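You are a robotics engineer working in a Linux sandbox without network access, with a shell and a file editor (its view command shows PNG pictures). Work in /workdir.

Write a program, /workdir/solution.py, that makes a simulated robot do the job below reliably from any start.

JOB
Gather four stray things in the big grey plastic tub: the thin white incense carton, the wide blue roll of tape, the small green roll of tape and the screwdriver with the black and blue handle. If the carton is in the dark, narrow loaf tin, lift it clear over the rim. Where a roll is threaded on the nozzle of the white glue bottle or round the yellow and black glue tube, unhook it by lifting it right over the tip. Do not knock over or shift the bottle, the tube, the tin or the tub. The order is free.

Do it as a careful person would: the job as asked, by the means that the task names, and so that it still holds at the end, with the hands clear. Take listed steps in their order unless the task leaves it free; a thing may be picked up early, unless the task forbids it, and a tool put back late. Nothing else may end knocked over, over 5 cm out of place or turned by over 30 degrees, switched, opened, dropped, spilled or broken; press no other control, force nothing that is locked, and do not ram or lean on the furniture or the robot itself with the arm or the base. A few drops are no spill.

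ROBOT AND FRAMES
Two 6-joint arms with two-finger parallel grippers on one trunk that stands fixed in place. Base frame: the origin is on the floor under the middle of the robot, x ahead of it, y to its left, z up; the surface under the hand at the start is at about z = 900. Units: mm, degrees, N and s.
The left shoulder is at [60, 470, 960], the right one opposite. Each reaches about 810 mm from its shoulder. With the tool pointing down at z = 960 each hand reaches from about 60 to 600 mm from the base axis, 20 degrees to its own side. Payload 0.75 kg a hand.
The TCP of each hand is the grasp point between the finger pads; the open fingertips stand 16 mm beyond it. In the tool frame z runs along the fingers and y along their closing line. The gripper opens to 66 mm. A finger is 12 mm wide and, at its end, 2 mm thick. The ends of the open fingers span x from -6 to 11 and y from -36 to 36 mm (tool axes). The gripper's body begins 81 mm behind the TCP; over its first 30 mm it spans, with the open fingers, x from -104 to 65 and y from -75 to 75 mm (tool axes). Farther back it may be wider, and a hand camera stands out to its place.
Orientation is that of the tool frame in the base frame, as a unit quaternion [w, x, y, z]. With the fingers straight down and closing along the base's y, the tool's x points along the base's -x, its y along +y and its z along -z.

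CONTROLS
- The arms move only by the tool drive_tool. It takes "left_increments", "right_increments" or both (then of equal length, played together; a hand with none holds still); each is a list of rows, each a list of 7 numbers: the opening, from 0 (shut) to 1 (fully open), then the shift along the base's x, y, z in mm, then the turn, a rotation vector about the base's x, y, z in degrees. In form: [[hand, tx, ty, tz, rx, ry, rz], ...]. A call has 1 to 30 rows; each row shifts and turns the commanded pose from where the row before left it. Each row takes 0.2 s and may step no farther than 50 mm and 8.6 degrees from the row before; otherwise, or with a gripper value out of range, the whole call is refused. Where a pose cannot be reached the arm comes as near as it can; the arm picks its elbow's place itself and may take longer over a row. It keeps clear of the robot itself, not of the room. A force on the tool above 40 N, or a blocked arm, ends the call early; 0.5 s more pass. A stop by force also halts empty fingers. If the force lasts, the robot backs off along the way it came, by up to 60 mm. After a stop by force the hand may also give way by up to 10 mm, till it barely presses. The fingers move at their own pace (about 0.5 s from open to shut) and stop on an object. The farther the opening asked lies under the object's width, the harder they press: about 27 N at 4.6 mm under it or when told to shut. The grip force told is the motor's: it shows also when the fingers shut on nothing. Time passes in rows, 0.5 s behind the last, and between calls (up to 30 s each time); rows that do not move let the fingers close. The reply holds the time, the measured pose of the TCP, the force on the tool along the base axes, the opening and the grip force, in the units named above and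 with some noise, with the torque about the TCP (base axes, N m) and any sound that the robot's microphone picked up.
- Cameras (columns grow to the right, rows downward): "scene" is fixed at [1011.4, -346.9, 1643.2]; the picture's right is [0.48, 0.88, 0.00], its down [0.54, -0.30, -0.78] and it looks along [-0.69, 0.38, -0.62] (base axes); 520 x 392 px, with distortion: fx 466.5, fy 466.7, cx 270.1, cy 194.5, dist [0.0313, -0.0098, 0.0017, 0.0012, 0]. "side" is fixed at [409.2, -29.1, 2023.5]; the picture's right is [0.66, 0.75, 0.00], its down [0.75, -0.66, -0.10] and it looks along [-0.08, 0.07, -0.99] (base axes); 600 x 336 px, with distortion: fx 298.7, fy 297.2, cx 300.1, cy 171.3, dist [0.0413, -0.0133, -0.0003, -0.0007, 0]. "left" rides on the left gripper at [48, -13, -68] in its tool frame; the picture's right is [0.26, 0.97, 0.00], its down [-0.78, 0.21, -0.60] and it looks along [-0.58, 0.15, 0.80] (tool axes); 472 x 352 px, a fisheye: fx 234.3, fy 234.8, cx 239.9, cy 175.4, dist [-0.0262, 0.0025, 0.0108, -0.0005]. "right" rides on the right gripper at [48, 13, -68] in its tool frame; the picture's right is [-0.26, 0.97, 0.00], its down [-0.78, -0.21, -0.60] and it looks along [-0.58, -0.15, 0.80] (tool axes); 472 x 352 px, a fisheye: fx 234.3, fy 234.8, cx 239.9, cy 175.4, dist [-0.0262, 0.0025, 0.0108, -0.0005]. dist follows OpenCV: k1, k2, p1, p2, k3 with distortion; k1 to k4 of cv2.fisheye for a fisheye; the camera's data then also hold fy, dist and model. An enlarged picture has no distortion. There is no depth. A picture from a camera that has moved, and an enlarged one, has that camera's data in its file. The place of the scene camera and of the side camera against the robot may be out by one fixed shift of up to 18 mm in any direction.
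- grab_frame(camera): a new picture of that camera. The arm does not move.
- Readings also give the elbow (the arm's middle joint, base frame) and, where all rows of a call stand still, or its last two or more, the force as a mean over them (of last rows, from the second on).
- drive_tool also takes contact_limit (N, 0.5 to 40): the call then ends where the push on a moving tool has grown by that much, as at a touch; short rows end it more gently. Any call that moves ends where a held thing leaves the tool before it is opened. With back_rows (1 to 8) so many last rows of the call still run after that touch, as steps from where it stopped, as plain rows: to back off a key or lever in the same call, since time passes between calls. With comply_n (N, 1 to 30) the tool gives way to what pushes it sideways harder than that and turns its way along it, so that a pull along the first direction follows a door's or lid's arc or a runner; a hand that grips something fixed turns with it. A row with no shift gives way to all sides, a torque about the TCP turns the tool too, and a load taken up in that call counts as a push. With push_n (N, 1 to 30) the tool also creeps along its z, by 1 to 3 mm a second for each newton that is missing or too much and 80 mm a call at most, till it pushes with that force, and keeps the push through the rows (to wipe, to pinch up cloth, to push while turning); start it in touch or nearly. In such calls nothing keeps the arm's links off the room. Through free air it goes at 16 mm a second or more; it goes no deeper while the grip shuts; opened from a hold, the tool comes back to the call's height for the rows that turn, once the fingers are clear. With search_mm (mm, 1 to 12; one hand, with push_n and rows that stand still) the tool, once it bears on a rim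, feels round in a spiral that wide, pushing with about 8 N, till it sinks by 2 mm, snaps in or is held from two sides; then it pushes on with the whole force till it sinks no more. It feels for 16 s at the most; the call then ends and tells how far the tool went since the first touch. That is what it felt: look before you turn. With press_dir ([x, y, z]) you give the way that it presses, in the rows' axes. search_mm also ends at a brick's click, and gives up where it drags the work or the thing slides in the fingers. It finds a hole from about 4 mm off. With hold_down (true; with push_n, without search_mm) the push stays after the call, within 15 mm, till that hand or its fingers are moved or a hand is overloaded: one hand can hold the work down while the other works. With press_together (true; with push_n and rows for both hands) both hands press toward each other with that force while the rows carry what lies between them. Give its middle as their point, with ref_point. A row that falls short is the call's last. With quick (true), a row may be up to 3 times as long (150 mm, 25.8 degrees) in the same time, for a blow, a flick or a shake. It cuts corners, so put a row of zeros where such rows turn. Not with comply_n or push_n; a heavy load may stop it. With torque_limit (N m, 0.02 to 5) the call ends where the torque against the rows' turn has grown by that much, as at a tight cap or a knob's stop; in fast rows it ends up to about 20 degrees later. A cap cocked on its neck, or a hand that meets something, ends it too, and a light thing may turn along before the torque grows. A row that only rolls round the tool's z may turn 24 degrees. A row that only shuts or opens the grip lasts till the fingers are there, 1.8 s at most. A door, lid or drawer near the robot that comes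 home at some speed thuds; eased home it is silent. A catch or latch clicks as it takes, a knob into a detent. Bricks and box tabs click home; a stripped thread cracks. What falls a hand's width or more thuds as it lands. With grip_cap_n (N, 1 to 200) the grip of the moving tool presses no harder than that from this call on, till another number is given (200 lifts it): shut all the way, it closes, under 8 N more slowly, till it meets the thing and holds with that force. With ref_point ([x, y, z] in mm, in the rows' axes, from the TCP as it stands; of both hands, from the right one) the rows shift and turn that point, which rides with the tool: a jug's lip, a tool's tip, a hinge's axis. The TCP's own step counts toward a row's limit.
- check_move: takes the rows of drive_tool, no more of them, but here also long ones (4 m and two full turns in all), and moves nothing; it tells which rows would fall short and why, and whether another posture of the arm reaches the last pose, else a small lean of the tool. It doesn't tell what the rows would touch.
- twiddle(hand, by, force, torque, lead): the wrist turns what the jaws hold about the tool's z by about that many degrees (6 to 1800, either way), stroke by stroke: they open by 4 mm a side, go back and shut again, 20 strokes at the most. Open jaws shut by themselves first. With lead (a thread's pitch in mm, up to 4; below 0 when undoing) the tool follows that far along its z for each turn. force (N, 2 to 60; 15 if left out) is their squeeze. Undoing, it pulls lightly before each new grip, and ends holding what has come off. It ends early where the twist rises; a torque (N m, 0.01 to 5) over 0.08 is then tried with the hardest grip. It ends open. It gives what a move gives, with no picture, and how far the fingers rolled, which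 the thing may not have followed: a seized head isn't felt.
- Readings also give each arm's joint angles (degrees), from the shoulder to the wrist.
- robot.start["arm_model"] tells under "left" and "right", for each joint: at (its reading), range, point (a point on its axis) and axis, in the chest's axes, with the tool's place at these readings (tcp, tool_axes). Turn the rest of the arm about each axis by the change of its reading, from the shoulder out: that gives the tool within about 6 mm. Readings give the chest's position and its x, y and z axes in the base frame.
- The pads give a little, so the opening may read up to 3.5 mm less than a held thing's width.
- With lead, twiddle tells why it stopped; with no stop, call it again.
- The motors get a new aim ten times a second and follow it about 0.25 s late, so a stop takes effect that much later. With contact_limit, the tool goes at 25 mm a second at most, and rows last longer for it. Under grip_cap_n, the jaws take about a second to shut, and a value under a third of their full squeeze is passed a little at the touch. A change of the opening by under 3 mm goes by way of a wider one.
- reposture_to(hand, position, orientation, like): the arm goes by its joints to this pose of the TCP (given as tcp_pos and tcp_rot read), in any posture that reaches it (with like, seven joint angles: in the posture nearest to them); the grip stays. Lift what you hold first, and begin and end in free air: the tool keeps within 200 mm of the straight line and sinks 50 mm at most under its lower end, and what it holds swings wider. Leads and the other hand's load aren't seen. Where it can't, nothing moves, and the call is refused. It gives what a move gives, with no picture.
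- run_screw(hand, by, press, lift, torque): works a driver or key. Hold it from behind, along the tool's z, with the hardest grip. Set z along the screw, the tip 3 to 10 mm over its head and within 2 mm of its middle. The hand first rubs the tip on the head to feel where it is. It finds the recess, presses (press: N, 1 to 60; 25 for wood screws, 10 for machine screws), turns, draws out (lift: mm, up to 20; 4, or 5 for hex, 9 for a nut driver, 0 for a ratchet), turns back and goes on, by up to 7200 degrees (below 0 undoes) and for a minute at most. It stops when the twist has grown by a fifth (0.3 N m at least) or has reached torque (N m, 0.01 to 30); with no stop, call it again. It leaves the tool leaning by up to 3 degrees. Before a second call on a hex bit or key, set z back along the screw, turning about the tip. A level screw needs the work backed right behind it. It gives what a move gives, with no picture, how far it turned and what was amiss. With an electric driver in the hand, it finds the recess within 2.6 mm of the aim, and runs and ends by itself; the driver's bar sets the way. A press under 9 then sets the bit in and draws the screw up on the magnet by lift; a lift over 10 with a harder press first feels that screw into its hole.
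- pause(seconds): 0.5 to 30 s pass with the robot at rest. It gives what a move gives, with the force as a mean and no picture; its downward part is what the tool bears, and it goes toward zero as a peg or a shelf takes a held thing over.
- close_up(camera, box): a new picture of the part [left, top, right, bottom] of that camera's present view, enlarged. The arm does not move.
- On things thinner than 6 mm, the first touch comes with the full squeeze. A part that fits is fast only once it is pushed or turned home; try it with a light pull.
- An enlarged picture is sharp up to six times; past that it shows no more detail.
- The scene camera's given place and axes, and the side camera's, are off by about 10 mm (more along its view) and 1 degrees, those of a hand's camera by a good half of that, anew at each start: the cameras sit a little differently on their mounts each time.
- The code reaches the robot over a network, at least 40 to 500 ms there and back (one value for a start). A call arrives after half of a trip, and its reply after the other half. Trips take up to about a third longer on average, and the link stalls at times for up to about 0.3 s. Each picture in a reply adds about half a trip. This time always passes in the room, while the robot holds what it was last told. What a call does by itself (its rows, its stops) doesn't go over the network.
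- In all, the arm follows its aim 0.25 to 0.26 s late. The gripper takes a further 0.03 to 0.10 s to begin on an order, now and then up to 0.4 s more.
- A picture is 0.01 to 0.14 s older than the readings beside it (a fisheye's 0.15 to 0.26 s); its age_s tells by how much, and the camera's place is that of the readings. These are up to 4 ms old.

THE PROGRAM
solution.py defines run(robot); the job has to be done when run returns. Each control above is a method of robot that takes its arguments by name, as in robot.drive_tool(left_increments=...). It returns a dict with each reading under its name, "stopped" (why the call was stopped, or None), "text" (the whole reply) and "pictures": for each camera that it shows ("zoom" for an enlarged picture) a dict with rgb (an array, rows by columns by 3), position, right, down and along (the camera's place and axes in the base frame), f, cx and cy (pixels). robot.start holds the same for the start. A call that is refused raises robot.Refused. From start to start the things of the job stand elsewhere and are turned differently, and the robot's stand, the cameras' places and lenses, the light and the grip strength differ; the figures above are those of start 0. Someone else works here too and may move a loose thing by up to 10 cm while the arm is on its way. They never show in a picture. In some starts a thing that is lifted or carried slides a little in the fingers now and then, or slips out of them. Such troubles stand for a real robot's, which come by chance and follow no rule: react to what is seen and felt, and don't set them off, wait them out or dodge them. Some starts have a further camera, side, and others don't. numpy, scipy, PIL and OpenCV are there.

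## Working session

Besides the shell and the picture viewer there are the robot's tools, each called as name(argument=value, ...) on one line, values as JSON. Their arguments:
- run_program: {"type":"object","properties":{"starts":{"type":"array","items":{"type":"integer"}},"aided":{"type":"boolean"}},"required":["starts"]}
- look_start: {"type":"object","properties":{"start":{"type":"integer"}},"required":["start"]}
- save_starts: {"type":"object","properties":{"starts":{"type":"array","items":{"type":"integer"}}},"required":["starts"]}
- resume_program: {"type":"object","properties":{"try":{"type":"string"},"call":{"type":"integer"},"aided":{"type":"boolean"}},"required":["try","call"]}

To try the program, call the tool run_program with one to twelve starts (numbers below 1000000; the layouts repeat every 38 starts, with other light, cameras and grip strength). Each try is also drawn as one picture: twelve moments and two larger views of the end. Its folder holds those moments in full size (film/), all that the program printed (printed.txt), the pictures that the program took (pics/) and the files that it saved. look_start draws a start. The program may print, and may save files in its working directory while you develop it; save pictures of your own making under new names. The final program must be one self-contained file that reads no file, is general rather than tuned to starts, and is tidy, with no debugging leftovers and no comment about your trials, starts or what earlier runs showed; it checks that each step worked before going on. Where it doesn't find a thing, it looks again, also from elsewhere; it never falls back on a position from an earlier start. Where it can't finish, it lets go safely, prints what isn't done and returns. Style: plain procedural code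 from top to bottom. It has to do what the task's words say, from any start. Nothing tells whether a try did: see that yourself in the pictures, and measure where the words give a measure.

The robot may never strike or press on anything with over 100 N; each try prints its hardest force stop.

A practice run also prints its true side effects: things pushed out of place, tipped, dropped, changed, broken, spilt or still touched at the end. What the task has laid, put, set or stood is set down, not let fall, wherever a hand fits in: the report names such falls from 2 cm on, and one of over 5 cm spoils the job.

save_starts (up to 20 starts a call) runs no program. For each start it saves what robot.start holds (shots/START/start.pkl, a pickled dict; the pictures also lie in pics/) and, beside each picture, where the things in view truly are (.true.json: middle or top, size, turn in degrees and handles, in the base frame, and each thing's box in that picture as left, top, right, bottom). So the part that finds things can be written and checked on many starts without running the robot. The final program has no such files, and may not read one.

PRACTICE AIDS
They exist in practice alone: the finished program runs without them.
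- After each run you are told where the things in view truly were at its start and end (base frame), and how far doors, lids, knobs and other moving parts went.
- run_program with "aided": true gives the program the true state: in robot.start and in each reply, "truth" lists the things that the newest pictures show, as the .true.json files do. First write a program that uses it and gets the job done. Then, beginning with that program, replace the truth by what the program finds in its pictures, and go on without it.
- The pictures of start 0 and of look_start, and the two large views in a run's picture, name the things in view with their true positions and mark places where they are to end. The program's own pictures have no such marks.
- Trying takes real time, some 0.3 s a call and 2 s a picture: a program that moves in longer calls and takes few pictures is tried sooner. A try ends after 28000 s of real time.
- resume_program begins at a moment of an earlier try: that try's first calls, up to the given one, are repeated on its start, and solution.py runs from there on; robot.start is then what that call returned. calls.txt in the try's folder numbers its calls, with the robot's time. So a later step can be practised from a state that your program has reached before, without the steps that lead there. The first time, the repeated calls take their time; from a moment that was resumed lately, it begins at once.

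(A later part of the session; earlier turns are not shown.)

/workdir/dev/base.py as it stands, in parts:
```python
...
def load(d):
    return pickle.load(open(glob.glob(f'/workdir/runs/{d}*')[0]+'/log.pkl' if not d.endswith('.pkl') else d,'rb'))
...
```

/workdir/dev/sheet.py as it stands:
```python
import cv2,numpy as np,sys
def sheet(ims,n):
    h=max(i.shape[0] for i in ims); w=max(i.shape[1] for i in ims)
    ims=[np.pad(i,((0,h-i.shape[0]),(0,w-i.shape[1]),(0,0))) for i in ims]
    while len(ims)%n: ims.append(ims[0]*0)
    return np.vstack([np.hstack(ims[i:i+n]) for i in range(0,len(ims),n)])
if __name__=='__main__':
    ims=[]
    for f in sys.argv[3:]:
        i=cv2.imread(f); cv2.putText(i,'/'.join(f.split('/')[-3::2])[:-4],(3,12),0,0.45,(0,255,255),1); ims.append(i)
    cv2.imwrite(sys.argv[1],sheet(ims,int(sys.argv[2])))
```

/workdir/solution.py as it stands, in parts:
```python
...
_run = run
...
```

run_program(starts=[0,1,2,3,5,6,7,9,12,13,16,25], aided=true)

```text
start 0: the program ran to its end; ended at 292 s after 142 calls; force stops 2, the hardest at 40 N; side effects: none; picture: runs/010_start0/film.png
truly, at the start (base frame, mm): incense box middle [349.0, 139.0, 911.0], turned -87.0 degrees; scrap tub middle [380.0, -100.0, 945.0], turned -90.0 degrees; insulating tape middle [454.0, -334.0, 1030.0], turned -115.0 degrees; masking tape middle [340.0, -357.0, 912.0], turned -90.0 degrees; bit screwdriver middle [572.0, 353.0, 914.0], turned 108.0 degrees; contact glue tube middle [330.0, -340.0, 975.0], turned -90.0 degrees; glue bottle middle [454.0, -334.0, 987.0], turned -115.0 degrees; loaf tin middle [365.0, 140.0, 935.0], turned 3.0 degrees; 13 amp fuse middle [527.0, -212.0, 903.0], turned -10.0 degrees; small heating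 element middle [655.0, 515.0, 934.0], turned 80.0 degrees
truly, at the end (base frame, mm): incense box middle [400.0, -57.0, 911.0], turned 42.0 degrees; scrap tub middle [380.0, -100.0, 945.0], turned -90.0 degrees; insulating tape middle [453.0, -27.0, 913.0], turned -104.0 degrees; masking tape middle [389.0, -166.0, 916.0], turned 87.0 degrees; bit screwdriver middle [322.0, -113.0, 919.0], turned -19.0 degrees; contact glue tube middle [331.0, -345.0, 975.0], turned -84.0 degrees; glue bottle middle [454.0, -334.0, 987.0], turned -115.0 degrees; loaf tin middle [365.0, 140.0, 935.0], turned 3.0 degrees; cross bit middle [293.0, -196.0, 916.0], turned -19.0 degrees; support batten middle [555.0, -680.0, 922.0], turned -90.0 degrees; small heating element middle [655.0, 515.0, 934.0], turned 80.0 degrees; 13 amp fuse middle [527.0, -212.0, 903.0], turned -10.0 degrees
truly, parts that move: driver trigger slides from 0 (shut) to 8 (open) mm: -0 at the start, -0 to -0 on the way, -0 at the end; driver chuck turns from 0 (shut) to 360 (open) degrees: -0 at the start, -0 to -0 on the way, -0 at the end; direction switch slides from -4 (shut) to 4 (open) mm: -0 at the start, -0 to -0 on the way, -0 at the end; meter dial turns from 0 (shut) to 165 (open) degrees: 0 at the start, 0 to 0 on the way, 0 at the end; top tool drawer slides from 0 (shut) to 420 (open) mm: 0 at the start, 0 to 0 on the way, 0 at the end; second tool drawer slides from 0 (shut) to 420 (open) mm: 0 at the start, 0 to 0 on the way, 0 at the end
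real 947 s, sim 292 s, 143 calls

start 1: the program ran to its end; ended at 331 s after 137 calls; force stops 0; side effects: none; picture: runs/010_start1/film.png
truly, at the start (base frame, mm): incense box middle [349.0, 195.0, 911.0], turned -90.0 degrees; scrap tub middle [380.0, -50.0, 945.0], turned -90.0 degrees; insulating tape middle [457.0, -336.0, 1030.0], turned 106.0 degrees; masking tape middle [340.0, -307.0, 912.0], turned -90.0 degrees; bit screwdriver middle [572.0, 403.0, 914.0], turned 108.0 degrees; contact glue tube middle [330.0, -290.0, 975.0], turned -90.0 degrees; glue bottle middle [457.0, -336.0, 987.0], turned 105.0 degrees; loaf tin middle [365.0, 195.0, 935.0], turned 0.0 degrees; support batten middle [555.0, -630.0, 922.0], turned -90.0 degrees; small heating element middle [655.0, 565.0, 934.0], turned 80.0 degrees
truly, at the end (base frame, mm): incense box middle [420.0, 0.0, 911.0], turned -138.0 degrees; scrap tub middle [380.0, -51.0, 945.0], turned -90.0 degrees; insulating tape middle [434.0, -130.0, 913.0], turned 42.0 degrees; masking tape middle [336.0, -112.0, 916.0], turned 0.0 degrees; bit screwdriver middle [370.0, -32.0, 918.0], turned 54.0 degrees; contact glue tube middle [330.0, -290.0, 975.0], turned -90.0 degrees; glue bottle middle [457.0, -336.0, 987.0], turned 105.0 degrees; loaf tin middle [365.0, 195.0, 935.0], turned 0.0 degrees; flat bit middle [547.0, -403.0, 903.0], turned -50.0 degrees; support batten middle [555.0, -630.0, 922.0], turned -90.0 degrees; small heating element middle [655.0, 565.0, 934.0], turned 80.0 degrees; impact driver middle [740.0, 384.0, 1039.0], turned -67.0 degrees
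truly, parts that move: driver trigger slides from 0 (shut) to 8 (open) mm: -0 at the start, -0 to -0 on the way, -0 at the end; driver chuck turns from 0 (shut) to 360 (open) degrees: -0 at the start, -0 to -0 on the way, -0 at the end; direction switch slides from -4 (shut) to 4 (open) mm: -0 at the start, -0 to -0 on the way, -0 at the end; meter dial turns from 0 (shut) to 165 (open) degrees: 0 at the start, 0 to 0 on the way, 0 at the end; top tool drawer slides from 0 (shut) to 420 (open) mm: 0 at the start, 0 to 0 on the way, 0 at the end; second tool drawer slides from 0 (shut) to 420 (open) mm: 0 at the start, 0 to 0 on the way, 0 at the end
real 965 s, sim 331 s, 138 calls

start 2: the program ran to its end; ended at 325 s after 139 calls; force stops 0; side effects: none; picture: runs/010_start2/film.png
truly, at the start (base frame, mm): incense box middle [377.0, 260.0, 911.0], turned 95.0 degrees; scrap tub middle [380.0, 0.0, 945.0], turned -90.0 degrees; insulating tape middle [455.0, -236.0, 1030.0], turned 122.0 degrees; masking tape middle [340.0, -257.0, 912.0], turned -90.0 degrees; bit screwdriver middle [572.0, 453.0, 914.0], turned 108.0 degrees; contact glue tube middle [330.0, -240.0, 975.0], turned -90.0 degrees; glue bottle middle [455.0, -236.0, 987.0], turned 121.0 degrees; loaf tin middle [361.0, 259.0, 935.0], turned -175.0 degrees; support batten middle [555.0, -580.0, 922.0], turned -90.0 degrees; flat bit middle [547.0, -353.0, 903.0], turned -50.0 degrees; small heating element middle [655.0, 615.0, 934.0], turned 80.0 degrees; impact driver middle [740.0, 434.0, 1039.0], turned -67.0 degrees
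truly, at the end (base frame, mm): incense box middle [365.0, 53.0, 911.0], turned 126.0 degrees; scrap tub middle [380.0, 0.0, 945.0], turned -90.0 degrees; insulating tape middle [453.0, -46.0, 913.0], turned 87.0 degrees; masking tape middle [341.0, -69.0, 916.0], turned -6.0 degrees; bit screwdriver middle [436.0, 54.0, 919.0], turned 151.0 degrees; contact glue tube middle [330.0, -242.0, 975.0], turned -89.0 degrees; glue bottle middle [455.0, -236.0, 987.0], turned 121.0 degrees; loaf tin middle [361.0, 259.0, 935.0], turned -175.0 degrees; support batten middle [555.0, -580.0, 922.0], turned -90.0 degrees; flat bit middle [547.0, -353.0, 903.0], turned -50.0 degrees; impact driver middle [740.0, 434.0, 1039.0], turned -67.0 degrees; small heating element middle [655.0, 615.0, 934.0], turned 80.0 degrees
truly, parts that move: driver trigger slides from 0 (shut) to 8 (open) mm: -0 at the start, -0 to -0 on the way, -0 at the end; driver chuck turns from 0 (shut) to 360 (open) degrees: -0 at the start, -0 to -0 on the way, -0 at the end; direction switch slides from -4 (shut) to 4 (open) mm: -0 at the start, -0 to -0 on the way, -0 at the end; meter dial turns from 0 (shut) to 165 (open) degrees: 0 at the start, 0 to 0 on the way, 0 at the end; top tool drawer slides from 0 (shut) to 420 (open) mm: 0 at the start, 0 to 0 on the way, 0 at the end; second tool drawer slides from 0 (shut) to 420 (open) mm: 0 at the start, 0 to 0 on the way, 0 at the end; battery release button turns from 0 (shut) to 14 (open) degrees: -0 at the start, -0 to -0 on the way, -0 at the end
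real 960 s, sim 325 s, 140 calls

start 3: the program ran to its end; ended at 308 s after 129 calls; force stops 0; side effects: none; picture: runs/010_start3/film.png
truly, at the start (base frame, mm): incense box middle [349.0, 195.0, 911.0], turned -90.0 degrees; scrap tub middle [380.0, -50.0, 945.0], turned -90.0 degrees; insulating tape middle [459.0, -341.0, 1030.0], turned -124.0 degrees; masking tape middle [340.0, -307.0, 912.0], turned -90.0 degrees; bit screwdriver middle [572.0, 403.0, 914.0], turned 108.0 degrees; contact glue tube middle [330.0, -290.0, 975.0], turned -90.0 degrees; glue bottle middle [459.0, -341.0, 987.0], turned -124.0 degrees; loaf tin middle [365.0, 195.0, 935.0], turned 0.0 degrees; small heating element middle [655.0, 565.0, 934.0], turned 80.0 degrees
truly, at the end (base frame, mm): incense box middle [362.0, 168.0, 911.0], turned -94.0 degrees; scrap tub middle [380.0, -50.0, 945.0], turned -90.0 degrees; insulating tape middle [363.0, -25.0, 913.0], turned -37.0 degrees; masking tape middle [416.0, -111.0, 916.0], turned 121.0 degrees; bit screwdriver middle [359.0, 38.0, 918.0], turned -104.0 degrees; contact glue tube middle [330.0, -290.0, 975.0], turned -90.0 degrees; glue bottle middle [459.0, -341.0, 987.0], turned -124.0 degrees; loaf tin middle [365.0, 195.0, 935.0], turned 0.0 degrees; support batten middle [555.0, -630.0, 922.0], turned -90.0 degrees; small heating element middle [655.0, 565.0, 934.0], turned 80.0 degrees
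truly, parts that move: direction switch slides from -4 (shut) to 4 (open) mm: -0 at the start, -0 to -0 on the way, -0 at the end; driver trigger slides from 0 (shut) to 8 (open) mm: -0 at the start, -0 to -0 on the way, -0 at the end; driver chuck turns from 0 (shut) to 360 (open) degrees: -0 at the start, -0 to -0 on the way, -0 at the end; meter dial turns from 0 (shut) to 165 (open) degrees: 0 at the start, 0 to 0 on the way, 0 at the end; top tool drawer slides from 0 (shut) to 420 (open) mm: 0 at the start, 0 to 0 on the way, 0 at the end; second tool drawer slides from 0 (shut) to 420 (open) mm: 0 at the start, 0 to 0 on the way, 0 at the end
real 883 s, sim 308 s, 130 calls

start 5: the program ran to its end; ended at 261 s after 135 calls; force stops 0; side effects: none; picture: runs/010_start5/film.png
truly, at the start (base frame, mm): incense box middle [399.0, 245.0, 911.0], turned -90.0 degrees; scrap tub middle [430.0, 0.0, 945.0], turned -90.0 degrees; insulating tape middle [495.0, -307.0, 1030.0], turned 85.0 degrees; masking tape middle [390.0, -257.0, 912.0], turned -90.0 degrees; bit screwdriver middle [622.0, 453.0, 914.0], turned 108.0 degrees; contact glue tube middle [380.0, -240.0, 975.0], turned -90.0 degrees; glue bottle middle [495.0, -307.0, 987.0], turned 85.0 degrees; loaf tin middle [415.0, 245.0, 935.0], turned 0.0 degrees; support batten middle [605.0, -580.0, 922.0], turned -90.0 degrees; flat bit middle [597.0, -353.0, 903.0], turned -50.0 degrees
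truly, at the end (base frame, mm): incense box middle [465.0, 54.0, 911.0], turned -138.0 degrees; scrap tub middle [430.0, 0.0, 945.0], turned -90.0 degrees; insulating tape middle [495.0, -308.0, 1030.0], turned 93.0 degrees; masking tape middle [476.0, -74.0, 916.0], turned 159.0 degrees; bit screwdriver middle [391.0, 47.0, 919.0], turned -164.0 degrees; contact glue tube middle [380.0, -240.0, 975.0], turned -90.0 degrees; glue bottle middle [495.0, -307.0, 987.0], turned 85.0 degrees; loaf tin middle [415.0, 245.0, 935.0], turned 0.0 degrees; support batten middle [605.0, -580.0, 922.0], turned -90.0 degrees; flat bit middle [597.0, -353.0, 903.0], turned -50.0 degrees
truly, parts that move: driver trigger slides from 0 (shut) to 8 (open) mm: -0 at the start, -0 to -0 on the way, -0 at the end; direction switch slides from -4 (shut) to 4 (open) mm: -0 at the start, -0 to -0 on the way, -0 at the end; driver chuck turns from 0 (shut) to 360 (open) degrees: -0 at the start, -0 to -0 on the way, -0 at the end; meter dial turns from 0 (shut) to 165 (open) degrees: 0 at the start, 0 to 0 on the way, 0 at the end; spare battery release button turns from 0 (shut) to 14 (open) degrees: -0 at the start, -0 to -0 on the way, -0 at the end; top tool drawer slides from 0 (shut) to 420 (open) mm: 0 at the start, 0 to 0 on the way, 0 at the end; battery release button turns from 0 (shut) to 14 (open) degrees: -0 at the start, -0 to -0 on the way, -0 at the end
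real 840 s, sim 261 s, 136 calls

start 6: the program ran to its end; ended at 318 s after 143 calls; force stops 0; side effects: none; picture: runs/010_start6/film.png
truly, at the start (base frame, mm): incense box middle [352.0, 231.0, 911.0], turned -91.0 degrees; scrap tub middle [380.0, 0.0, 945.0], turned -90.0 degrees; insulating tape middle [451.0, -303.0, 1030.0], turned 75.0 degrees; masking tape middle [340.0, -257.0, 912.0], turned -90.0 degrees; bit screwdriver middle [572.0, 453.0, 914.0], turned 108.0 degrees; contact glue tube middle [330.0, -240.0, 975.0], turned -90.0 degrees; glue bottle middle [451.0, -303.0, 987.0], turned 75.0 degrees; loaf tin middle [368.0, 231.0, 935.0], turned -1.0 degrees; support batten middle [555.0, -580.0, 922.0], turned -90.0 degrees; flat bit middle [547.0, -353.0, 903.0], turned -50.0 degrees; red lead plug middle [623.0, 208.0, 943.0], turned -90.0 degrees; black test lead middle [607.0, 102.0, 905.0]
truly, at the end (base frame, mm): incense box middle [395.0, 82.0, 911.0], turned 90.0 degrees; scrap tub middle [380.0, 0.0, 945.0], turned -90.0 degrees; insulating tape middle [307.0, -47.0, 913.0], turned -129.0 degrees; masking tape middle [419.0, -66.0, 916.0], turned 156.0 degrees; bit screwdriver middle [392.0, 19.0, 918.0], turned 77.0 degrees; contact glue tube middle [330.0, -243.0, 975.0], turned -87.0 degrees; glue bottle middle [451.0, -303.0, 987.0], turned 75.0 degrees; loaf tin middle [368.0, 231.0, 935.0], turned -1.0 degrees; support batten middle [555.0, -580.0, 922.0], turned -90.0 degrees; flat bit middle [547.0, -353.0, 903.0], turned -50.0 degrees; impact driver middle [740.0, 434.0, 1039.0], turned -67.0 degrees
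truly, parts that move: driver trigger slides from 0 (shut) to 8 (open) mm: -0 at the start, -0 to -0 on the way, -0 at the end; driver chuck turns from 0 (shut) to 360 (open) degrees: -0 at the start, -0 to -0 on the way, -0 at the end; direction switch slides from -4 (shut) to 4 (open) mm: -0 at the start, -0 to -0 on the way, -0 at the end; meter dial turns from 0 (shut) to 165 (open) degrees: 0 at the start, 0 to 0 on the way, 0 at the end; spare battery release button turns from 0 (shut) to 14 (open) degrees: -0 at the start, -0 to -0 on the way, -0 at the end; top tool drawer slides from 0 (shut) to 420 (open) mm: 0 at the start, 0 to 0 on the way, 0 at the end
real 976 s, sim 317 s, 144 calls

start 7: the program ran to its end; ended at 305 s after 141 calls; force stops 0; side effects: none; picture: runs/010_start7/film.png
truly, at the start (base frame, mm): incense box middle [449.0, 245.0, 911.0], turned -90.0 degrees; scrap tub middle [480.0, 0.0, 945.0], turned -90.0 degrees; insulating tape middle [548.0, -206.0, 1030.0], turned -119.0 degrees; masking tape middle [440.0, -257.0, 912.0], turned -90.0 degrees; bit screwdriver middle [672.0, 453.0, 914.0], turned 108.0 degrees; contact glue tube middle [430.0, -240.0, 975.0], turned -90.0 degrees; glue bottle middle [548.0, -206.0, 987.0], turned -119.0 degrees; loaf tin middle [465.0, 245.0, 935.0], turned 0.0 degrees; support batten middle [655.0, -580.0, 922.0], turned -90.0 degrees; flat bit middle [647.0, -353.0, 903.0], turned -50.0 degrees
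truly, at the end (base frame, mm): incense box middle [469.0, 92.0, 911.0], turned 79.0 degrees; scrap tub middle [480.0, 0.0, 945.0], turned -90.0 degrees; insulating tape middle [424.0, -41.0, 913.0], turned -8.0 degrees; masking tape middle [519.0, -65.0, 916.0], turned 150.0 degrees; bit screwdriver middle [500.0, 28.0, 918.0], turned 91.0 degrees; contact glue tube middle [430.0, -240.0, 975.0], turned -90.0 degrees; glue bottle middle [548.0, -206.0, 987.0], turned -119.0 degrees; loaf tin middle [465.0, 245.0, 935.0], turned 0.0 degrees; support batten middle [655.0, -580.0, 922.0], turned -90.0 degrees
truly, parts that move: driver trigger slides from 0 (shut) to 8 (open) mm: -0 at the start, -0 to -0 on the way, -0 at the end; direction switch slides from -4 (shut) to 4 (open) mm: -0 at the start, -0 to -0 on the way, -0 at the end; meter dial turns from 0 (shut) to 165 (open) degrees: 0 at the start, 0 to 0 on the way, 0 at the end; top tool drawer slides from 0 (shut) to 420 (open) mm: 0 at the start, 0 to 0 on the way, 0 at the end; driver chuck turns from 0 (shut) to 360 (open) degrees: -0 at the start, -0 to -0 on the way, -0 at the end
real 923 s, sim 305 s, 142 calls

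start 9: the program ran to its end; ended at 276 s after 140 calls; force stops 0; side effects: none; picture: runs/010_start9/film.png
truly, at the start (base frame, mm): incense box middle [449.0, 195.0, 911.0], turned -90.0 degrees; scrap tub middle [480.0, -50.0, 945.0], turned -90.0 degrees; insulating tape middle [542.0, -278.0, 1030.0], turned 92.0 degrees; masking tape middle [440.0, -307.0, 912.0], turned -90.0 degrees; bit screwdriver middle [672.0, 403.0, 914.0], turned 108.0 degrees; contact glue tube middle [430.0, -290.0, 975.0], turned -90.0 degrees; glue bottle middle [542.0, -278.0, 987.0], turned 91.0 degrees; loaf tin middle [465.0, 195.0, 935.0], turned 0.0 degrees; flat bit middle [647.0, -403.0, 903.0], turned -50.0 degrees
truly, at the end (base frame, mm): incense box middle [461.0, -73.0, 911.0], turned -174.0 degrees; scrap tub middle [480.0, -50.0, 945.0], turned -90.0 degrees; insulating tape middle [526.0, -88.0, 913.0], turned 111.0 degrees; masking tape middle [532.0, 19.0, 916.0], turned -177.0 degrees; bit screwdriver middle [411.0, 4.0, 919.0], turned -7.0 degrees; contact glue tube middle [430.0, -290.0, 975.0], turned -90.0 degrees; glue bottle middle [542.0, -278.0, 987.0], turned 91.0 degrees; loaf tin middle [460.0, 195.0, 935.0], turned 0.0 degrees; flat bit middle [647.0, -403.0, 903.0], turned -50.0 degrees
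truly, parts that move: direction switch slides from -4 (shut) to 4 (open) mm: -0 at the start, -0 to -0 on the way, -0 at the end; driver trigger slides from 0 (shut) to 8 (open) mm: -0 at the start, -0 to -0 on the way, -0 at the end; driver chuck turns from 0 (shut) to 360 (open) degrees: -0 at the start, -0 to -0 on the way, -0 at the end; meter dial turns from 0 (shut) to 165 (open) degrees: 0 at the start, 0 to 0 on the way, 0 at the end; top tool drawer slides from 0 (shut) to 420 (open) mm: 0 at the start, 0 to 0 on the way, 0 at the end; battery release button turns from 0 (shut) to 14 (open) degrees: -0 at the start, -0 to -0 on the way, -0 at the end
real 868 s, sim 276 s, 141 calls

start 12: the program ran to its end; ended at 293 s after 140 calls; force stops 0; side effects: none; picture: runs/010_start12/film.png
truly, at the start (base frame, mm): incense box middle [449.0, 145.0, 911.0], turned -90.0 degrees; scrap tub middle [480.0, -100.0, 945.0], turned -90.0 degrees; insulating tape middle [567.0, -407.0, 1030.0], turned -102.0 degrees; masking tape middle [440.0, -357.0, 912.0], turned -90.0 degrees; bit screwdriver middle [672.0, 353.0, 914.0], turned 108.0 degrees; contact glue tube middle [430.0, -340.0, 975.0], turned -90.0 degrees; glue bottle middle [567.0, -407.0, 987.0], turned -103.0 degrees; loaf tin middle [465.0, 145.0, 935.0], turned 0.0 degrees
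truly, at the end (base frame, mm): incense box middle [510.0, -67.0, 911.0], turned -114.0 degrees; scrap tub middle [480.0, -100.0, 945.0], turned -90.0 degrees; insulating tape middle [529.0, -11.0, 913.0], turned -52.0 degrees; masking tape middle [532.0, -162.0, 916.0], turned 177.0 degrees; bit screwdriver middle [444.0, -144.0, 919.0], turned -6.0 degrees; contact glue tube middle [430.0, -342.0, 975.0], turned -89.0 degrees; glue bottle middle [567.0, -407.0, 987.0], turned -103.0 degrees; loaf tin middle [465.0, 145.0, 935.0], turned 0.0 degrees; flat bit middle [647.0, -453.0, 903.0], turned -50.0 degrees
truly, parts that move: direction switch slides from -4 (shut) to 4 (open) mm: -0 at the start, -0 to -0 on the way, -0 at the end; driver trigger slides from 0 (shut) to 8 (open) mm: -0 at the start, -0 to -0 on the way, -0 at the end; meter dial turns from 0 (shut) to 165 (open) degrees: 0 at the start, 0 to 0 on the way, 0 at the end; top tool drawer slides from 0 (shut) to 420 (open) mm: 0 at the start, 0 to 0 on the way, 0 at the end; second tool drawer slides from 0 (shut) to 420 (open) mm: 0 at the start, 0 to 0 on the way, 0 at the end; battery release button turns from 0 (shut) to 14 (open) degrees: -0 at the start, -0 to -0 on the way, -0 at the end
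real 864 s, sim 293 s, 141 calls

start 13: the program ran to its end; ended at 303 s after 137 calls; force stops 0; side effects: none; picture: runs/010_start13/film.png
truly, at the start (base frame, mm): incense box middle [399.0, 145.0, 911.0], turned -90.0 degrees; scrap tub middle [430.0, -100.0, 945.0], turned -90.0 degrees; insulating tape middle [503.0, -415.0, 1030.0], turned -85.0 degrees; masking tape middle [390.0, -357.0, 912.0], turned -90.0 degrees; bit screwdriver middle [622.0, 353.0, 914.0], turned 108.0 degrees; contact glue tube middle [380.0, -340.0, 975.0], turned -90.0 degrees; glue bottle middle [503.0, -415.0, 987.0], turned -85.0 degrees; loaf tin middle [415.0, 145.0, 935.0], turned 0.0 degrees
truly, at the end (base frame, mm): incense box middle [424.0, -76.0, 911.0], turned 30.0 degrees; scrap tub middle [429.0, -100.0, 945.0], turned -90.0 degrees; insulating tape middle [459.0, -12.0, 913.0], turned -20.0 degrees; masking tape middle [387.0, -164.0, 916.0], turned 52.0 degrees; bit screwdriver middle [494.0, -133.0, 919.0], turned 17.0 degrees; contact glue tube middle [380.0, -340.0, 975.0], turned -90.0 degrees; glue bottle middle [503.0, -415.0, 987.0], turned -86.0 degrees; loaf tin middle [415.0, 145.0, 935.0], turned 0.0 degrees
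truly, parts that move: direction switch slides from -4 (shut) to 4 (open) mm: -0 at the start, -0 to -0 on the way, -0 at the end; driver trigger slides from 0 (shut) to 8 (open) mm: -0 at the start, -0 to -0 on the way, -0 at the end; driver chuck turns from 0 (shut) to 360 (open) degrees: -0 at the start, -0 to -0 on the way, -0 at the end; meter dial turns from 0 (shut) to 165 (open) degrees: 0 at the start, 0 to 0 on the way, 0 at the end; top tool drawer slides from 0 (shut) to 420 (open) mm: 0 at the start, 0 to 0 on the way, 0 at the end; second tool drawer slides from 0 (shut) to 420 (open) mm: 0 at the start, 0 to 0 on the way, 0 at the end
real 867 s, sim 303 s, 138 calls

start 16: the program ran to its end; ended at 302 s after 141 calls; force stops 1, the hardest at 40 N; side effects: none; picture: runs/010_start16/film.png
truly, at the start (base frame, mm): incense box middle [349.0, 145.0, 911.0], turned -90.0 degrees; scrap tub middle [355.0, -100.0, 945.0], turned -88.0 degrees; insulating tape middle [437.0, -386.0, 1030.0], turned 95.0 degrees; masking tape middle [340.0, -357.0, 912.0], turned -90.0 degrees; bit screwdriver middle [572.0, 353.0, 914.0], turned 108.0 degrees; contact glue tube middle [330.0, -340.0, 975.0], turned -90.0 degrees; glue bottle middle [437.0, -386.0, 987.0], turned 95.0 degrees; loaf tin middle [365.0, 145.0, 935.0], turned 0.0 degrees; 13 amp fuse middle [527.0, -212.0, 903.0], turned -10.0 degrees; small heating element middle [655.0, 515.0, 934.0], turned 80.0 degrees
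truly, at the end (base frame, mm): incense box middle [352.0, -82.0, 911.0], turned -136.0 degrees; scrap tub middle [355.0, -100.0, 945.0], turned -88.0 degrees; insulating tape middle [423.0, -153.0, 923.0], turned 68.0 degrees; masking tape middle [315.0, -163.0, 916.0], turned 77.0 degrees; bit screwdriver middle [399.0, -16.0, 919.0], turned 66.0 degrees; contact glue tube middle [330.0, -340.0, 975.0], turned -90.0 degrees; glue bottle middle [437.0, -386.0, 987.0], turned 95.0 degrees; loaf tin middle [369.0, 145.0, 935.0], turned 0.0 degrees; flat bit middle [547.0, -453.0, 903.0], turned -50.0 degrees; support batten middle [555.0, -680.0, 922.0], turned -90.0 degrees; small heating element middle [655.0, 515.0, 934.0], turned 80.0 degrees; 13 amp fuse middle [527.0, -212.0, 903.0], turned -10.0 degrees
truly, parts that move: direction switch slides from -4 (shut) to 4 (open) mm: -0 at the start, -0 to -0 on the way, -0 at the end; driver trigger slides from 0 (shut) to 8 (open) mm: -0 at the start, -0 to -0 on the way, -0 at the end; driver chuck turns from 0 (shut) to 360 (open) degrees: -0 at the start, -0 to -0 on the way, -0 at the end; meter dial turns from 0 (shut) to 165 (open) degrees: 0 at the start, 0 to 0 on the way, 0 at the end
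real 949 s, sim 302 s, 142 calls

start 25: the program ran to its end; ended at 288 s after 143 calls; force stops 0; side effects: none; picture: runs/010_start25/film.png
truly, at the start (base frame, mm): incense box middle [429.0, 196.0, 911.0], turned -84.0 degrees; scrap tub middle [480.0, -50.0, 945.0], turned -90.0 degrees; insulating tape middle [550.0, -270.0, 1030.0], turned 99.0 degrees; masking tape middle [440.0, -307.0, 912.0], turned -90.0 degrees; bit screwdriver middle [672.0, 403.0, 914.0], turned 108.0 degrees; contact glue tube middle [430.0, -290.0, 975.0], turned -90.0 degrees; glue bottle middle [550.0, -270.0, 987.0], turned 99.0 degrees; loaf tin middle [445.0, 198.0, 935.0], turned 6.0 degrees; flat bit middle [647.0, -403.0, 903.0], turned -50.0 degrees
truly, at the end (base frame, mm): incense box middle [435.0, 45.0, 953.0], turned 92.0 degrees; scrap tub middle [480.0, -50.0, 945.0], turned -90.0 degrees; insulating tape middle [509.0, -149.0, 913.0], turned 1.0 degrees; masking tape middle [440.0, -79.0, 916.0], turned -56.0 degrees; bit screwdriver middle [556.0, -66.0, 919.0], turned 22.0 degrees; contact glue tube middle [430.0, -290.0, 975.0], turned -90.0 degrees; glue bottle middle [550.0, -270.0, 987.0], turned 99.0 degrees; loaf tin middle [445.0, 198.0, 935.0], turned 6.0 degrees; flat bit middle [647.0, -403.0, 903.0], turned -50.0 degrees
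truly, parts that move: direction switch slides from -4 (shut) to 4 (open) mm: -0 at the start, -0 to -0 on the way, -0 at the end; driver trigger slides from 0 (shut) to 8 (open) mm: -0 at the start, -0 to -0 on the way, -0 at the end; meter dial turns from 0 (shut) to 165 (open) degrees: 0 at the start, 0 to 0 on the way, 0 at the end; top tool drawer slides from 0 (shut) to 420 (open) mm: 0 at the start, 0 to 0 on the way, 0 at the end; battery release button turns from 0 (shut) to 14 (open) degrees: -0 at the start, -0 to -0 on the way, -0 at the end
real 899 s, sim 288 s, 144 calls
```

```bash
cd /workdir; cat > dev/n.sh <<'E'
#!/bin/bash
# n.sh run start [pattern]
grep -vE "travel (left|right) [0-9]$" runs/$1_start$2/notes.txt | sed -E 's/np\.float64\(([-0-9.]*)\)/\1/g; s/np\.//g; s/([0-9]\.[0-9]{2})[0-9]+/\1/g; s/  +/ /g' | grep -E "${3:-.}" | cut -c1-170
E
chmod +x dev/n.sh; dev/n.sh 010 0; for s in 1 2 3 5 6 7 9 12 13 16 25; do echo "== $s"; dev/n.sh 010 $s "FAIL|STOP|REACH|REFUS|no place"; done
```

```text
 52 58.5 {'left': 780, 'right': 1015}
 52 58.5 {'tub': 0.69, 'tin': 0.46, 'bottle': 0.32, 'tube': 0.34, 'blue roll': 0.81, 'screwdriver': 0.91, 'carton': 0.58, 'green roll': 0.78} sag 4.97 5.09
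 52 58.5 plan blue roll ('right', 40, 0, 0.0, 2.0, 0.0, False) [ 386.5 -164. 916.5] 18.89
 52 58.5 travel right 10
 54 92.7 look blue roll [-0.9 -1. -0. ] score 0.50 of 36
 56 95.0 look blue roll [-0.3 0.4 -0.1] score 0.56 of 52
 61 102.3 at grasp [ 0.8 -0.1 0.6]
 62 103.6 width 16.8
 63 103.6 in hand blue roll [ 2.4 -1.3 -1.5] [ 0.5 0.2 -0.2] score 0.38 of 16 16.8
 66 114.7 in hand blue roll [ 2.4 -1. -0.9] [ 0.8 0.4 -0.1] score 0.40 of 16 16.8
 69 125.8 in hand blue roll [ 0.9 -0.3 2.9] [ -0.5 -13. 0.7] score 0.57 of 25 15.4
 71 131.5 at place [0.9 0.2 7. ]
 74 136.4 look blue roll [-0.4 -2.6 0. ] score 0.92 of 50
 76 141.5 plan screwdriver ('left', 20, 7, 0.0, 0.0, 0.0, False_) [323.5 -74. 919.5] 13.20
 78 154.8 look screwdriver [ 1. 0. -0.] score 0.66 of 64
 80 157.2 look screwdriver [-0.4 -0.3 -0. ] score 0.52 of 64
 85 165.0 at grasp [-0.2 0.1 0.5]
 86 166.3 width 31.2
 87 166.3 in hand screwdriver [-1.5 0.2 2.3] [ 0.1 -3.8 0.3] score 0.88 of 49 31.2
 90 174.2 in hand screwdriver [-0.5 0.3 2.2] [ 0.5 -2.2 1.4] score 0.90 of 50 31.0
 93 182.4 in hand screwdriver [-0.6 0.4 1.7] [ 1.3 -2.9 1.5] score 0.84 of 49 31.0
 95 188.8 at place [ 1.5 0.5 -0.6]
 97 191.3 STOPPED stopped in row 4 (left hand): the force on the tool passed its limit at 40 N (the readings are from after the stop); the commanded pose is now the measu
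 98 191.3 look screwdriver [ 7.3 -6.2 0. ] score 0.46 of 59
100 197.6 plan carton ('left', 15, 0, 0.0, 0.0, 0.0, False) [395.5 -56. 911. ] 10.82
102 208.1 look carton [ 1.9 -0.5 -0. ] score 0.89 of 47
104 210.5 look carton [ 0.3 0.3 -0. ] score 0.83 of 48
106 214.8 at grasp [0.6 0.3 0.4]
107 216.1 width 24.4
108 216.1 in hand carton [0.3 1.1 2.7] [-0.4 -1.9 1.6] score 0.68 of 30 24.4
111 224.2 in hand carton [-0.3 0.3 0.8] [-0.2 -0.3 0.6] score 0.75 of 30 24.4
114 232.6 in hand carton [-0.7 -0.1 -0. ] [ 0.2 -0.8 0.6] score 0.60 of 30 24.4
116 238.7 at place [ 1.2 0.7 -0.4]
118 242.0 STOPPED stopped in row 4 (left hand): the force on the tool passed its limit at 40 N (the readings are from after the stop); the commanded pose is now the measu
119 242.0 look carton [-3.8 4. -0. ] score 0.56 of 45
121 248.1 plan green roll ('right', 30, 0, 0.0, 0.0, 0.0, False) [449.5 -29. 913.5] 14.37
123 253.8 look green roll [ 0.6 0.7 -0. ] score 0.77 of 96
125 256.5 look green roll [-0.3 -0.8 -0.1] score 0.69 of 64
130 264.6 at grasp [-0.1 -0. -1.4]
131 266.4 width 59.0
132 266.4 in hand green roll [-0.2 -0. -0.8] [ 1. -0.8 0.2] score 0.68 of 82 59.0
134 272.1 in hand green roll [ 3.4 -0.1 6.1] [ 1.3 -4. -0.4] score 0.94 of 86 59.0
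136 276.7 in hand green roll [3.4 0.7 5.4] [ 0.6 -3.9 0.1] score 0.89 of 85 59.0
138 282.4 at place [0.4 2.6 6.8]
141 286.7 look green roll [0.4 2.1 0. ] score 1.00 of 57
== 1
== 2
== 3
104 247.1 FAILED carton None
== 5
132 251.7 STOPPED stopped in row 16 (right hand): the held thing left the tool; the commanded pose is now the measured one
132 251.7 FAILED green roll stopped in row 16 (right hand): the held thing left the tool; the commanded pose is now the measured one
== 6
== 7
== 9
== 12
== 13
== 16
117 249.9 STOPPED stopped in row 4 (left hand): the force on the tool passed its limit at 40 N (the readings are from after the stop); the commanded pose is now the measu
== 25
```

```bash
cd /workdir; for s in 1 2 3 5 6 7 9 12 13 16 25; do echo "== $s"; dev/n.sh 010 $s "at place|width|at grasp" | awk '{$1="";$2=""; printf "%s;", $0}' | sed 's/ at grasp/g/g; s/ at place/P/g; s/ width/w/g; s/  */ /g'; echo; done; dev/n.sh 010 3 "look carton"; dev/n.sh 010 5 "green"; dev/n.sh 010 25 "carton"
cat > /tmp/d.py <<'E'
exec(open('/workdir/dev/base.py').read())
L=load('010_start0')
for i in (94,95,96,97,98):
    n,kw,r=L[i-1]
    if n=='drive_tool': print(i-1,np.round(kw['left_increments'],1)[:5].tolist(),r['left_force'],r['left_tcp_pos'],r['left_joint angles'])
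print(L[96][2]['text'][:400])
E
python /tmp/d.py
```

```text
== 1
 g [ 0.9 -0.5 0. ]; w 19.4; P [-0.1 0.8 3.9]; g [-0.7 0.3 -1. ]; w 30.9; P [0.7 0.5 1.3]; g [-1. -0.4 -0.8]; w 24.5; P [-0.1 -0.5 0.4]; g [ 0.1 -0.2 0.2]; w 60.5; P [-0. 0.5 0.2];
== 2
 g [-0.4 0.6 0.2]; w 18.9; P [ 1.2 -1.4 -1. ]; g [-0.2 1.3 0. ]; w 31.3; P [-0.9 1.2 -0.3]; g [-0.2 -0.4 1.2]; w 24.7; P [0.9 1. 0.2]; g [0.3 0.5 0.4]; w 61.0; P [0.2 0.1 0.1];
== 3
 g [ 0.9 -0.1 0. ]; w 19.1; P [0.3 3.5 0.2]; g [-0.9 2. 0.3]; w 31.3; P [-0.1 -0.2 0.2]; g [ 0.5 -0.5 0.3]; w 60.7; P [-0.3 1. -2.4];
== 5
 g [-0.6 1.6 1.4]; w 16.9; P [-0.6 1.3 7.4]; g [-1. 0.1 -4.5]; w 29.5; P [ 0.7 -0.5 0.3]; g [ 1.1 -0.5 0. ]; w 24.8; P [0.9 0.8 1.4]; g [ 1.1 -1.3 0.1]; w 60.8;
== 6
 g [-0.1 -0.9 -0.1]; w 17.5; P [-1.1 0.9 -0.7]; g [0. 0.1 0.5]; w 31.0; P [ 0.5 -0.5 -0.3]; g [0. 0.9 0.3]; w 25.1; P [-0.1 -0.6 -0.4]; g [-0.4 -0.8 -1.9]; w 60.7; P [ 0.6 -1. -2.3];
== 7
 g [-0.5 0.1 -0.2]; w 17.4; P [-1.2 0.2 0.1]; g [1.5 0.3 0.6]; w 30.7; P [ 0.2 -0.3 -1.5]; g [-0.5 -0.6 0.6]; w 25.0; P [ 0.1 0.9 -0.5]; g [-0.1 0.3 -2.4]; w 60.8; P [-0.2 -0.4 0. ];
== 9
 g [ 0. 1.7 -0. ]; w 17.8; P [-0.4 0.2 -1.8]; g [-0.1 1.7 -1.2]; w 31.0; P [0.3 0. 2. ]; g [1.9 0. 1.6]; w 24.7; P [ 1. -0.4 0.5]; g [-0.3 -0.9 -1.5]; w 59.2; P [-0.5 -0.5 -2.1];
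== 12
 g [ 0.4 -0.1 0.5]; w 16.9; P [-0. 1.5 1.3]; g [0.7 0.6 0.1]; w 30.1; P [1.8 0. 1.1]; g [-0.7 -0.8 -0.1]; w 24.4; P [-0.1 0.2 -1.3]; g [-0.7 0.2 0.4]; w 59.8; P [0.6 0.8 1.8];
== 13
 g [ 0.3 0.3 -0.1]; w 18.7; P [-0.4 -0.8 -1.3]; g [-0.7 1.1 -0.7]; w 30.8; P [ 2.4 -0.1 0.5]; g [ 0.5 -0.3 0.9]; w 24.6; P [-0.2 -1.5 3.5]; g [0.2 0.9 0.4]; w 60.8; P [0.7 0.7 0.2];
== 16
 g [ 0.1 0.7 -0.1]; w 19.2; P [0. 0.2 0.1]; g [-0.2 -0. 0.6]; w 31.2; P [0.3 0.9 2.8]; g [-0.9 -0.6 0.1]; w 24.8; P [ 0. -0.2 -0.8]; g [ 0. -0.7 -0.8]; w 60.8; P [3.5 1. 8.6];
== 25
 g [-1. 0.2 1. ]; w 16.8; P [ 1.6 -0.3 3.3]; g [ 0.1 -0.8 0.9]; w 30.9; P [ 0.8 -0.1 1.4]; g [-0.8 0.1 -2.4]; w 25.2; P [ 2. -2.1 38. ]; g [-0.4 1.2 -0.6]; w 59.4; P [1.5 0.9 0.3];
102 244.2 look carton [0.1 0.1 0. ] score 0.89 of 53
104 247.1 look carton [0. 4.2 0. ] score 0.04 of 51
 52 54.6 {'tub': 0.82, 'tin': 0.49, 'bottle': 0.38, 'tube': 0.69, 'blue roll': 0.72, 'screwdriver': 0.91, 'carton': 0.62, 'green roll': 0.82} sag 2.64 2.31
120 232.2 plan green roll ('right', 5, 0, 0.0, 0.0, 0.0, False) [355. -47. 913.5] 14.81
122 237.1 look green roll [-0.1 0.2 -0.1] score 0.90 of 96
124 239.3 look green roll [-0.3 -0.4 -0.1] score 0.74 of 96
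131 247.9 in hand green roll [-0.3 1.4 0.2] [-0.2 -0.2 -0.1] score 0.80 of 80 60.8
132 251.7 FAILED green roll stopped in row 16 (right hand): the held thing left the tool; the commanded pose is now the measured one
 52 57.7 {'tub': 0.81, 'tin': 0.44, 'bottle': 0.3, 'tube': 0.67, 'blue roll': 0.76, 'screwdriver': 0.89, 'carton': 0.57, 'green roll': 0.83} sag 2.37 3.68
 98 188.5 plan carton ('left', 0, 7, -1.0, 0.0, 0.0, False) [464.5 46. 911. ] 6.69
100 196.2 look carton [ 0.4 -0.2 0. ] score 1.00 of 47
102 198.8 look carton [-0. 0.4 0. ] score 0.84 of 43
109 208.1 in hand carton [-1.5 -0.7 -0.2] [-0.4 -2.9 0.5] score 0.47 of 26 25.2
112 216.3 in hand carton [-0. -0.3 -0.3] [-0.1 0.2 -0.3] score 0.47 of 26 24.3
115 225.9 in hand carton [-0.2 0.7 2.4] [ 0.5 -4.3 0.2] score 0.47 of 27 24.3
120 237.7 look carton [-0.6 -3.6 0. ] score 0.49 of 59
93 [[0.0, 0.4, 0.3, -3.9, 0.4, 0.3, 0.5], [0.0, -1.2, -0.5, -5.1, 0.5, 0.7, -0.2], [0.0, 2.6, 1.0, -9.3, 1.0, -0.2, 0.5], [0.0, -0.3, -0.1, -8.7, 0.8, 0.4, 0.0], [0.0, 0.3, 0.2, -8.7, 0.8, 0.2, -0.3]] [3.0, -3.9, 4.2] [327.8, -77.1, 952.4] [57.2, 52.0, 0.0, 30.8, 21.0, 86.9, -52.8]
94 [[0.0, -1.1, 0.3, -4.2, 0.3, 0.5, -0.1], [0.0, -1.1, 0.3, -4.2, 0.3, 0.5, -0.1], [0.0, -1.2, 0.4, -4.1, 0.3, 0.5, -0.1], [0.0, 2.8, -1.4, 6.0, -0.6, -0.9, 0.2], [0.0, 0.2, 0.0, -4.4, 0.4, 0.2, 0.0]] [-19.4, 30.7, -5.4] [326.7, -76.2, 928.4] [57.2, 54.9, 0.0, 29.5, 21.0, 87.9, -52.5]
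95 [[0.8, 0.0, 0.0, 0.0, 0.0, 0.0, 0.0], [0.8, 0.0, 0.0, 0.0, 0.0, 0.0, 0.0]] [-17.0, 28.5, -4.9] [326.4, -76.5, 928.1] [57.3, 54.9, 0.0, 29.4, 20.9, 88.0, -52.4]
96 [[0.8, -0.2, -0.0, 22.1, -1.8, -1.0, 0.2], [0.8, -0.8, 0.2, 11.1, -1.1, -0.5, -0.0], [0.8, 0.9, 1.0, 11.0, -1.1, -0.5, 0.1], [0.8, -0.8, 0.2, 11.0, -1.1, -0.5, -0.1], [0.8, 0.1, 0.6, 11.0, -1.1, -0.5, 0.0]] [-16.9, 25.8, -4.3] [325.8, -76.6, 936.8] [57.3, 53.3, 0.0, 31.2, 21.1, 86.9, -52.7]
time: 191.3
left_tcp_pos: [325.8, -76.6, 936.8]
left_tcp_rot: [0.067, 0.805, 0.56, -0.186]
left_force: [-16.9, 25.8, -4.3]
left_moment: [-0.28, -0.13, 0.11]
left_gripper_width: 54.0
left_grip_force: 0.0
left_joint angles: [57.3, 53.3, 0.0, 31.2, 21.1, 86.9, -52.7]
left_elbow: [209.1, 237.9, 1092.0]
right_tcp_pos: [325.5, -467.9, 1200.5]
right_tcp_rot: [0.0, 0.01, 1.0, 0.008]
right_force: [-5.0, 0.
```

```bash
cd /workdir; cat > dev/moves.py <<'E'
exec(open('/workdir/dev/base.py').read())
SH={'scrap tub':'tub','loaf tin':'tin','incense box':'carton','glue bottle':'bottle','insulating tape':'green','contact glue tube':'tube','masking tape':'blue','bit screwdriver':'screw'}
run=sys.argv[1]; only=sys.argv[2].split(',')
for s in sys.argv[3:]:
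    L=load(f'{run}_start{s}/'[:-1]+'/log.pkl' if 0 else f'/workdir/runs/{run}_start{s}/log.pkl'); last={}; out=[]
    for i,(n,kw,r) in enumerate(L):
        if isinstance(r,str): continue
        for t in r.get('truth') or []:
            k=SH.get(t['name'])
            if k in only:
                v=np.array([*t['centre'],t['yaw'],t['tilt']])
                if k in last and np.abs(v-last[k][1]).max()>0.9: out.append('%s %d-%d %s'%(k,last[k][0],i,np.round(v-last[k][1]).astype(int).tolist() if k in('tub','tin','tube','bottle') else v.astype(int).tolist()))
                last[k]=(i,v)
    print(s,'; '.join(out))
E
python dev/moves.py 010 tub,tin,tube,bottle 0 1 2 3 5 6 7 9 12 13 16 25; python dev/moves.py 010 carton 25 3 9 16;python dev/moves.py 010 green 5 16; python dev/moves.py 010 blue 0 2 6 12 5; dev/n.sh 010 9 "plan|width";  dev/n.sh 010 16 "plan|width"
```

```text
0 tube 60-61 [1, -5, 0, 6, 0]
1 tub 89-90 [0, -1, 0, 0, 0]
2 tube 58-59 [0, -2, 0, 1, 0]; bottle 126-127 [0, 0, 1, 0, 0]; bottle 127-128 [0, 0, -1, 0, 0]
3 
5 bottle 128-129 [1, 0, 1, 0, 0]; bottle 130-131 [-1, 0, -1, 0, 0]
6 tube 60-61 [0, -3, 0, 3, 0]; bottle 129-130 [0, 0, 1, 0, 0]; bottle 131-132 [0, 0, -1, 0, 0]
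7 bottle 128-129 [0, 0, 1, 0, 0]; bottle 130-131 [0, 0, -1, 0, 0]
9 tin 103-104 [-4, 0, 0, 0, 0]; tin 104-105 [-1, 0, 0, 0, 0]; bottle 127-128 [0, 0, 1, 0, 0]; bottle 129-130 [0, 0, -1, 0, 0]
12 tube 58-59 [0, -2, 0, 1, 0]; bottle 127-128 [0, 1, 1, 0, 0]; bottle 129-130 [0, -1, -1, 0, 0]
13 tub 90-91 [-1, 0, 0, 0, 0]; bottle 124-125 [0, 0, 1, -1, 0]; bottle 126-127 [0, 0, -1, 0, 0]
16 tin 107-108 [4, 0, 0, 0, 0]; bottle 128-129 [0, 0, 1, 0, 0]; bottle 130-131 [0, 0, -1, 0, 0]
25 bottle 130-131 [-1, 1, 1, 0, 0]; bottle 132-133 [1, -1, -1, 0, 0]
25 carton 99-100 [459, 199, 911, -84, 90]; carton 106-107 [459, 198, 911, -84, 90]; carton 108-109 [468, 199, 1019, -84, 90]; carton 109-110 [468, 199, 1029, -84, 90]; carton 111-112 [448, 87, 1036, 137, 86]; carton 112-113 [432, 45, 1038, 91, 76]; carton 114-115 [433, 45, 954, 90, 121]; carton 115-116 [434, 44, 953, 91, 120]; carton 116-117 [435, 45, 953, 92, 120]
3 carton 101-102 [362, 168, 911, -94, 90]
9 carton 103-104 [445, 195, 911, -90, 90]; carton 104-105 [445, 196, 911, -90, 90]; carton 106-107 [447, 203, 1022, -90, 90]; carton 109-110 [462, -74, 1031, -174, 99]; carton 111-112 [463, -72, 935, -174, 92]; carton 112-113 [461, -73, 911, -174, 90]
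16 carton 98-99 [383, 136, 911, -89, 90]; carton 105-106 [384, 138, 911, -91, 90]; carton 107-108 [394, 139, 1024, -90, 90]; carton 108-109 [394, 139, 1025, -90, 90]; carton 110-111 [353, -82, 1048, -136, 104]; carton 111-112 [353, -83, 1048, -136, 104]; carton 112-113 [351, -84, 936, -136, 93]; carton 113-114 [352, -83, 911, -136, 90]; carton 135-136 [353, -81, 913, -136, 90]; carton 136-137 [352, -82, 911, -136, 90]
5 green 128-129 [496, -307, 1030, 86, 0]; green 130-131 [495, -308, 1030, 93, 4]
16 green 128-129 [437, -387, 1031, 95, 0]; green 130-131 [437, -385, 1110, 96, 0]; green 132-133 [419, -153, 1021, 72, 0]; green 133-134 [419, -152, 1021, 72, 1]; green 134-135 [418, -152, 936, 72, 1]; green 135-136 [423, -152, 924, 70, 22]; green 136-137 [423, -153, 923, 68, 19]
0 blue 60-61 [342, -360, 913, -87, 1]; blue 62-63 [337, -344, 1023, -87, 1]; blue 63-64 [335, -344, 1089, -86, 1]; blue 65-66 [392, -199, 1071, 159, 44]; blue 66-67 [389, -164, 1032, 87, 5]; blue 68-69 [386, -166, 934, 87, 10]; blue 69-70 [389, -165, 924, 87, 7]; blue 70-71 [389, -166, 916, 87, 0]
2 blue 58-59 [338, -260, 916, -86, 4]; blue 60-61 [335, -247, 1021, -86, 4]; blue 61-62 [333, -246, 1090, -86, 4]; blue 63-64 [342, -66, 1033, -6, 2]; blue 65-66 [339, -67, 944, -6, 3]; blue 66-67 [341, -68, 921, -6, 4]; blue 67-68 [341, -69, 916, -6, 0]
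6 blue 60-61 [337, -262, 915, -81, 2]; blue 62-63 [338, -250, 1023, -81, 3]; blue 63-64 [329, -249, 1090, -81, 3]; blue 65-66 [431, -79, 1053, 173, 13]; blue 66-67 [420, -67, 1035, 155, 14]; blue 68-69 [418, -66, 945, 155, 6]; blue 69-70 [419, -67, 920, 156, 4]; blue 70-71 [419, -67, 916, 156, 0]; blue 115-116 [419, -66, 916, 156, 0]
12 blue 58-59 [438, -361, 914, -85, 2]; blue 60-61 [434, -350, 1011, -86, 3]; blue 61-62 [429, -343, 1089, -86, 3]; blue 63-64 [531, -160, 1022, 177, 3]; blue 65-66 [531, -162, 942, 176, 4]; blue 66-67 [533, -161, 920, 177, 4]; blue 67-68 [532, -162, 916, 177, 0]
5 blue 60-61 [389, -258, 913, -89, 0]; blue 62-63 [387, -245, 1020, -89, 1]; blue 63-64 [382, -240, 1085, -89, 1]; blue 65-66 [475, -71, 1033, 160, 15]; blue 67-68 [475, -72, 939, 160, 7]; blue 68-69 [475, -74, 923, 159, 7]; blue 69-70 [476, -74, 916, 159, 0]
 52 54.0 plan blue roll ('right', 40, 0, 0.0, 2.0, 0.0, False) [533.5 22. 916.5] 8.30
 62 98.6 width 17.8
 75 130.8 plan screwdriver ('left', -10, -7, 0.0, 0.0, 0.0, True_) [416.5 40. 919.5] 8.28
 85 155.7 width 31.0
 99 191.0 plan carton ('left', 35, 0, 0.0, 0.0, 0.0, False) [461.5 -77. 911. ] 9.00
106 206.5 width 24.7
119 235.7 plan green roll ('right', 15, 0, 0.0, 0.0, 0.0, False) [524.5 -86. 913.5] 16.08
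129 251.4 width 59.2
 52 62.5 plan blue roll ('right', 35, -7, 0.0, 2.0, 0.0, False) [ 310.4 -162.3 916.5] 17.07
 59 103.3 width 19.2
 74 145.1 plan screwdriver ('left', 15, 0, 0.0, 0.0, 0.0, True_) [406.4 -60.4 919.5] 12.04
 83 172.7 width 31.2
 97 206.3 plan carton ('left', 5, 0, 0.0, 0.0, 0.0, False) [325.1 -53.8 911. ] 11.59
107 228.3 width 24.8
120 256.5 plan green roll ('right', 10, 0, 0.0, 0.0, 0.0, False) [ 418.1 -150.1 913.5] 14.17
130 274.8 width 60.8
```

```bash
cd /workdir; cat > dev/replay.py <<'E'
# replay.py run start: feeds the logged replies to a saved program and keeps its one-picture fits
import sys,pickle,os
run_,s=sys.argv[1:3]
exec(open(f'/workdir/dev/sol_{run_}.py').read())
L=pickle.load(open(f'/workdir/runs/{run_}_start{s}/log.pkl','rb'))
class Rep:
    class Refused(Exception): pass
    start=L[0][2]; i=0
    def __getattr__(s,name):
        def call(**kw):
            s.i+=1; assert L[s.i][0]==name,(s.i,name); return L[s.i][2]
        return call
R=Rep(); F=[]; _fit=fit_thing
def fit_thing(views,guess,*a):
    t=_fit(views,guess,*a)
    if len(views)==1:
        v=Record(**views[0].__dict__); v.layers={}
        F.append(Record(call=R.i,view=v,guess=guess,fit=t,args=a,truth=L[R.i][2].get('truth')))
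    return t
_new=new_rig
def new_rig(robot):
    global RIG
    RIG=_new(robot); return RIG
os.chdir('/tmp'); _run(R) if 0 else None
note=lambda *a:None
_run(R)
RIG.robot=None
for v in RIG.views: v.layers={}
pickle.dump((F,RIG),open(f'/workdir/runs/{run_}_start{s}/fits.pkl','wb'))
E
cp solution.py dev/sol_010.py; export OMP_NUM_THREADS=1 OPENBLAS_NUM_THREADS=1
printf "%s\n" 0 1 2 3 5 6 7 9 12 13 16 25 | xargs -P2 -I{} sh -c 'python dev/replay.py 010 {} 2>&1 | tail -1'; ls runs/010*/fits.pkl | wc -l
```

```text
12
```

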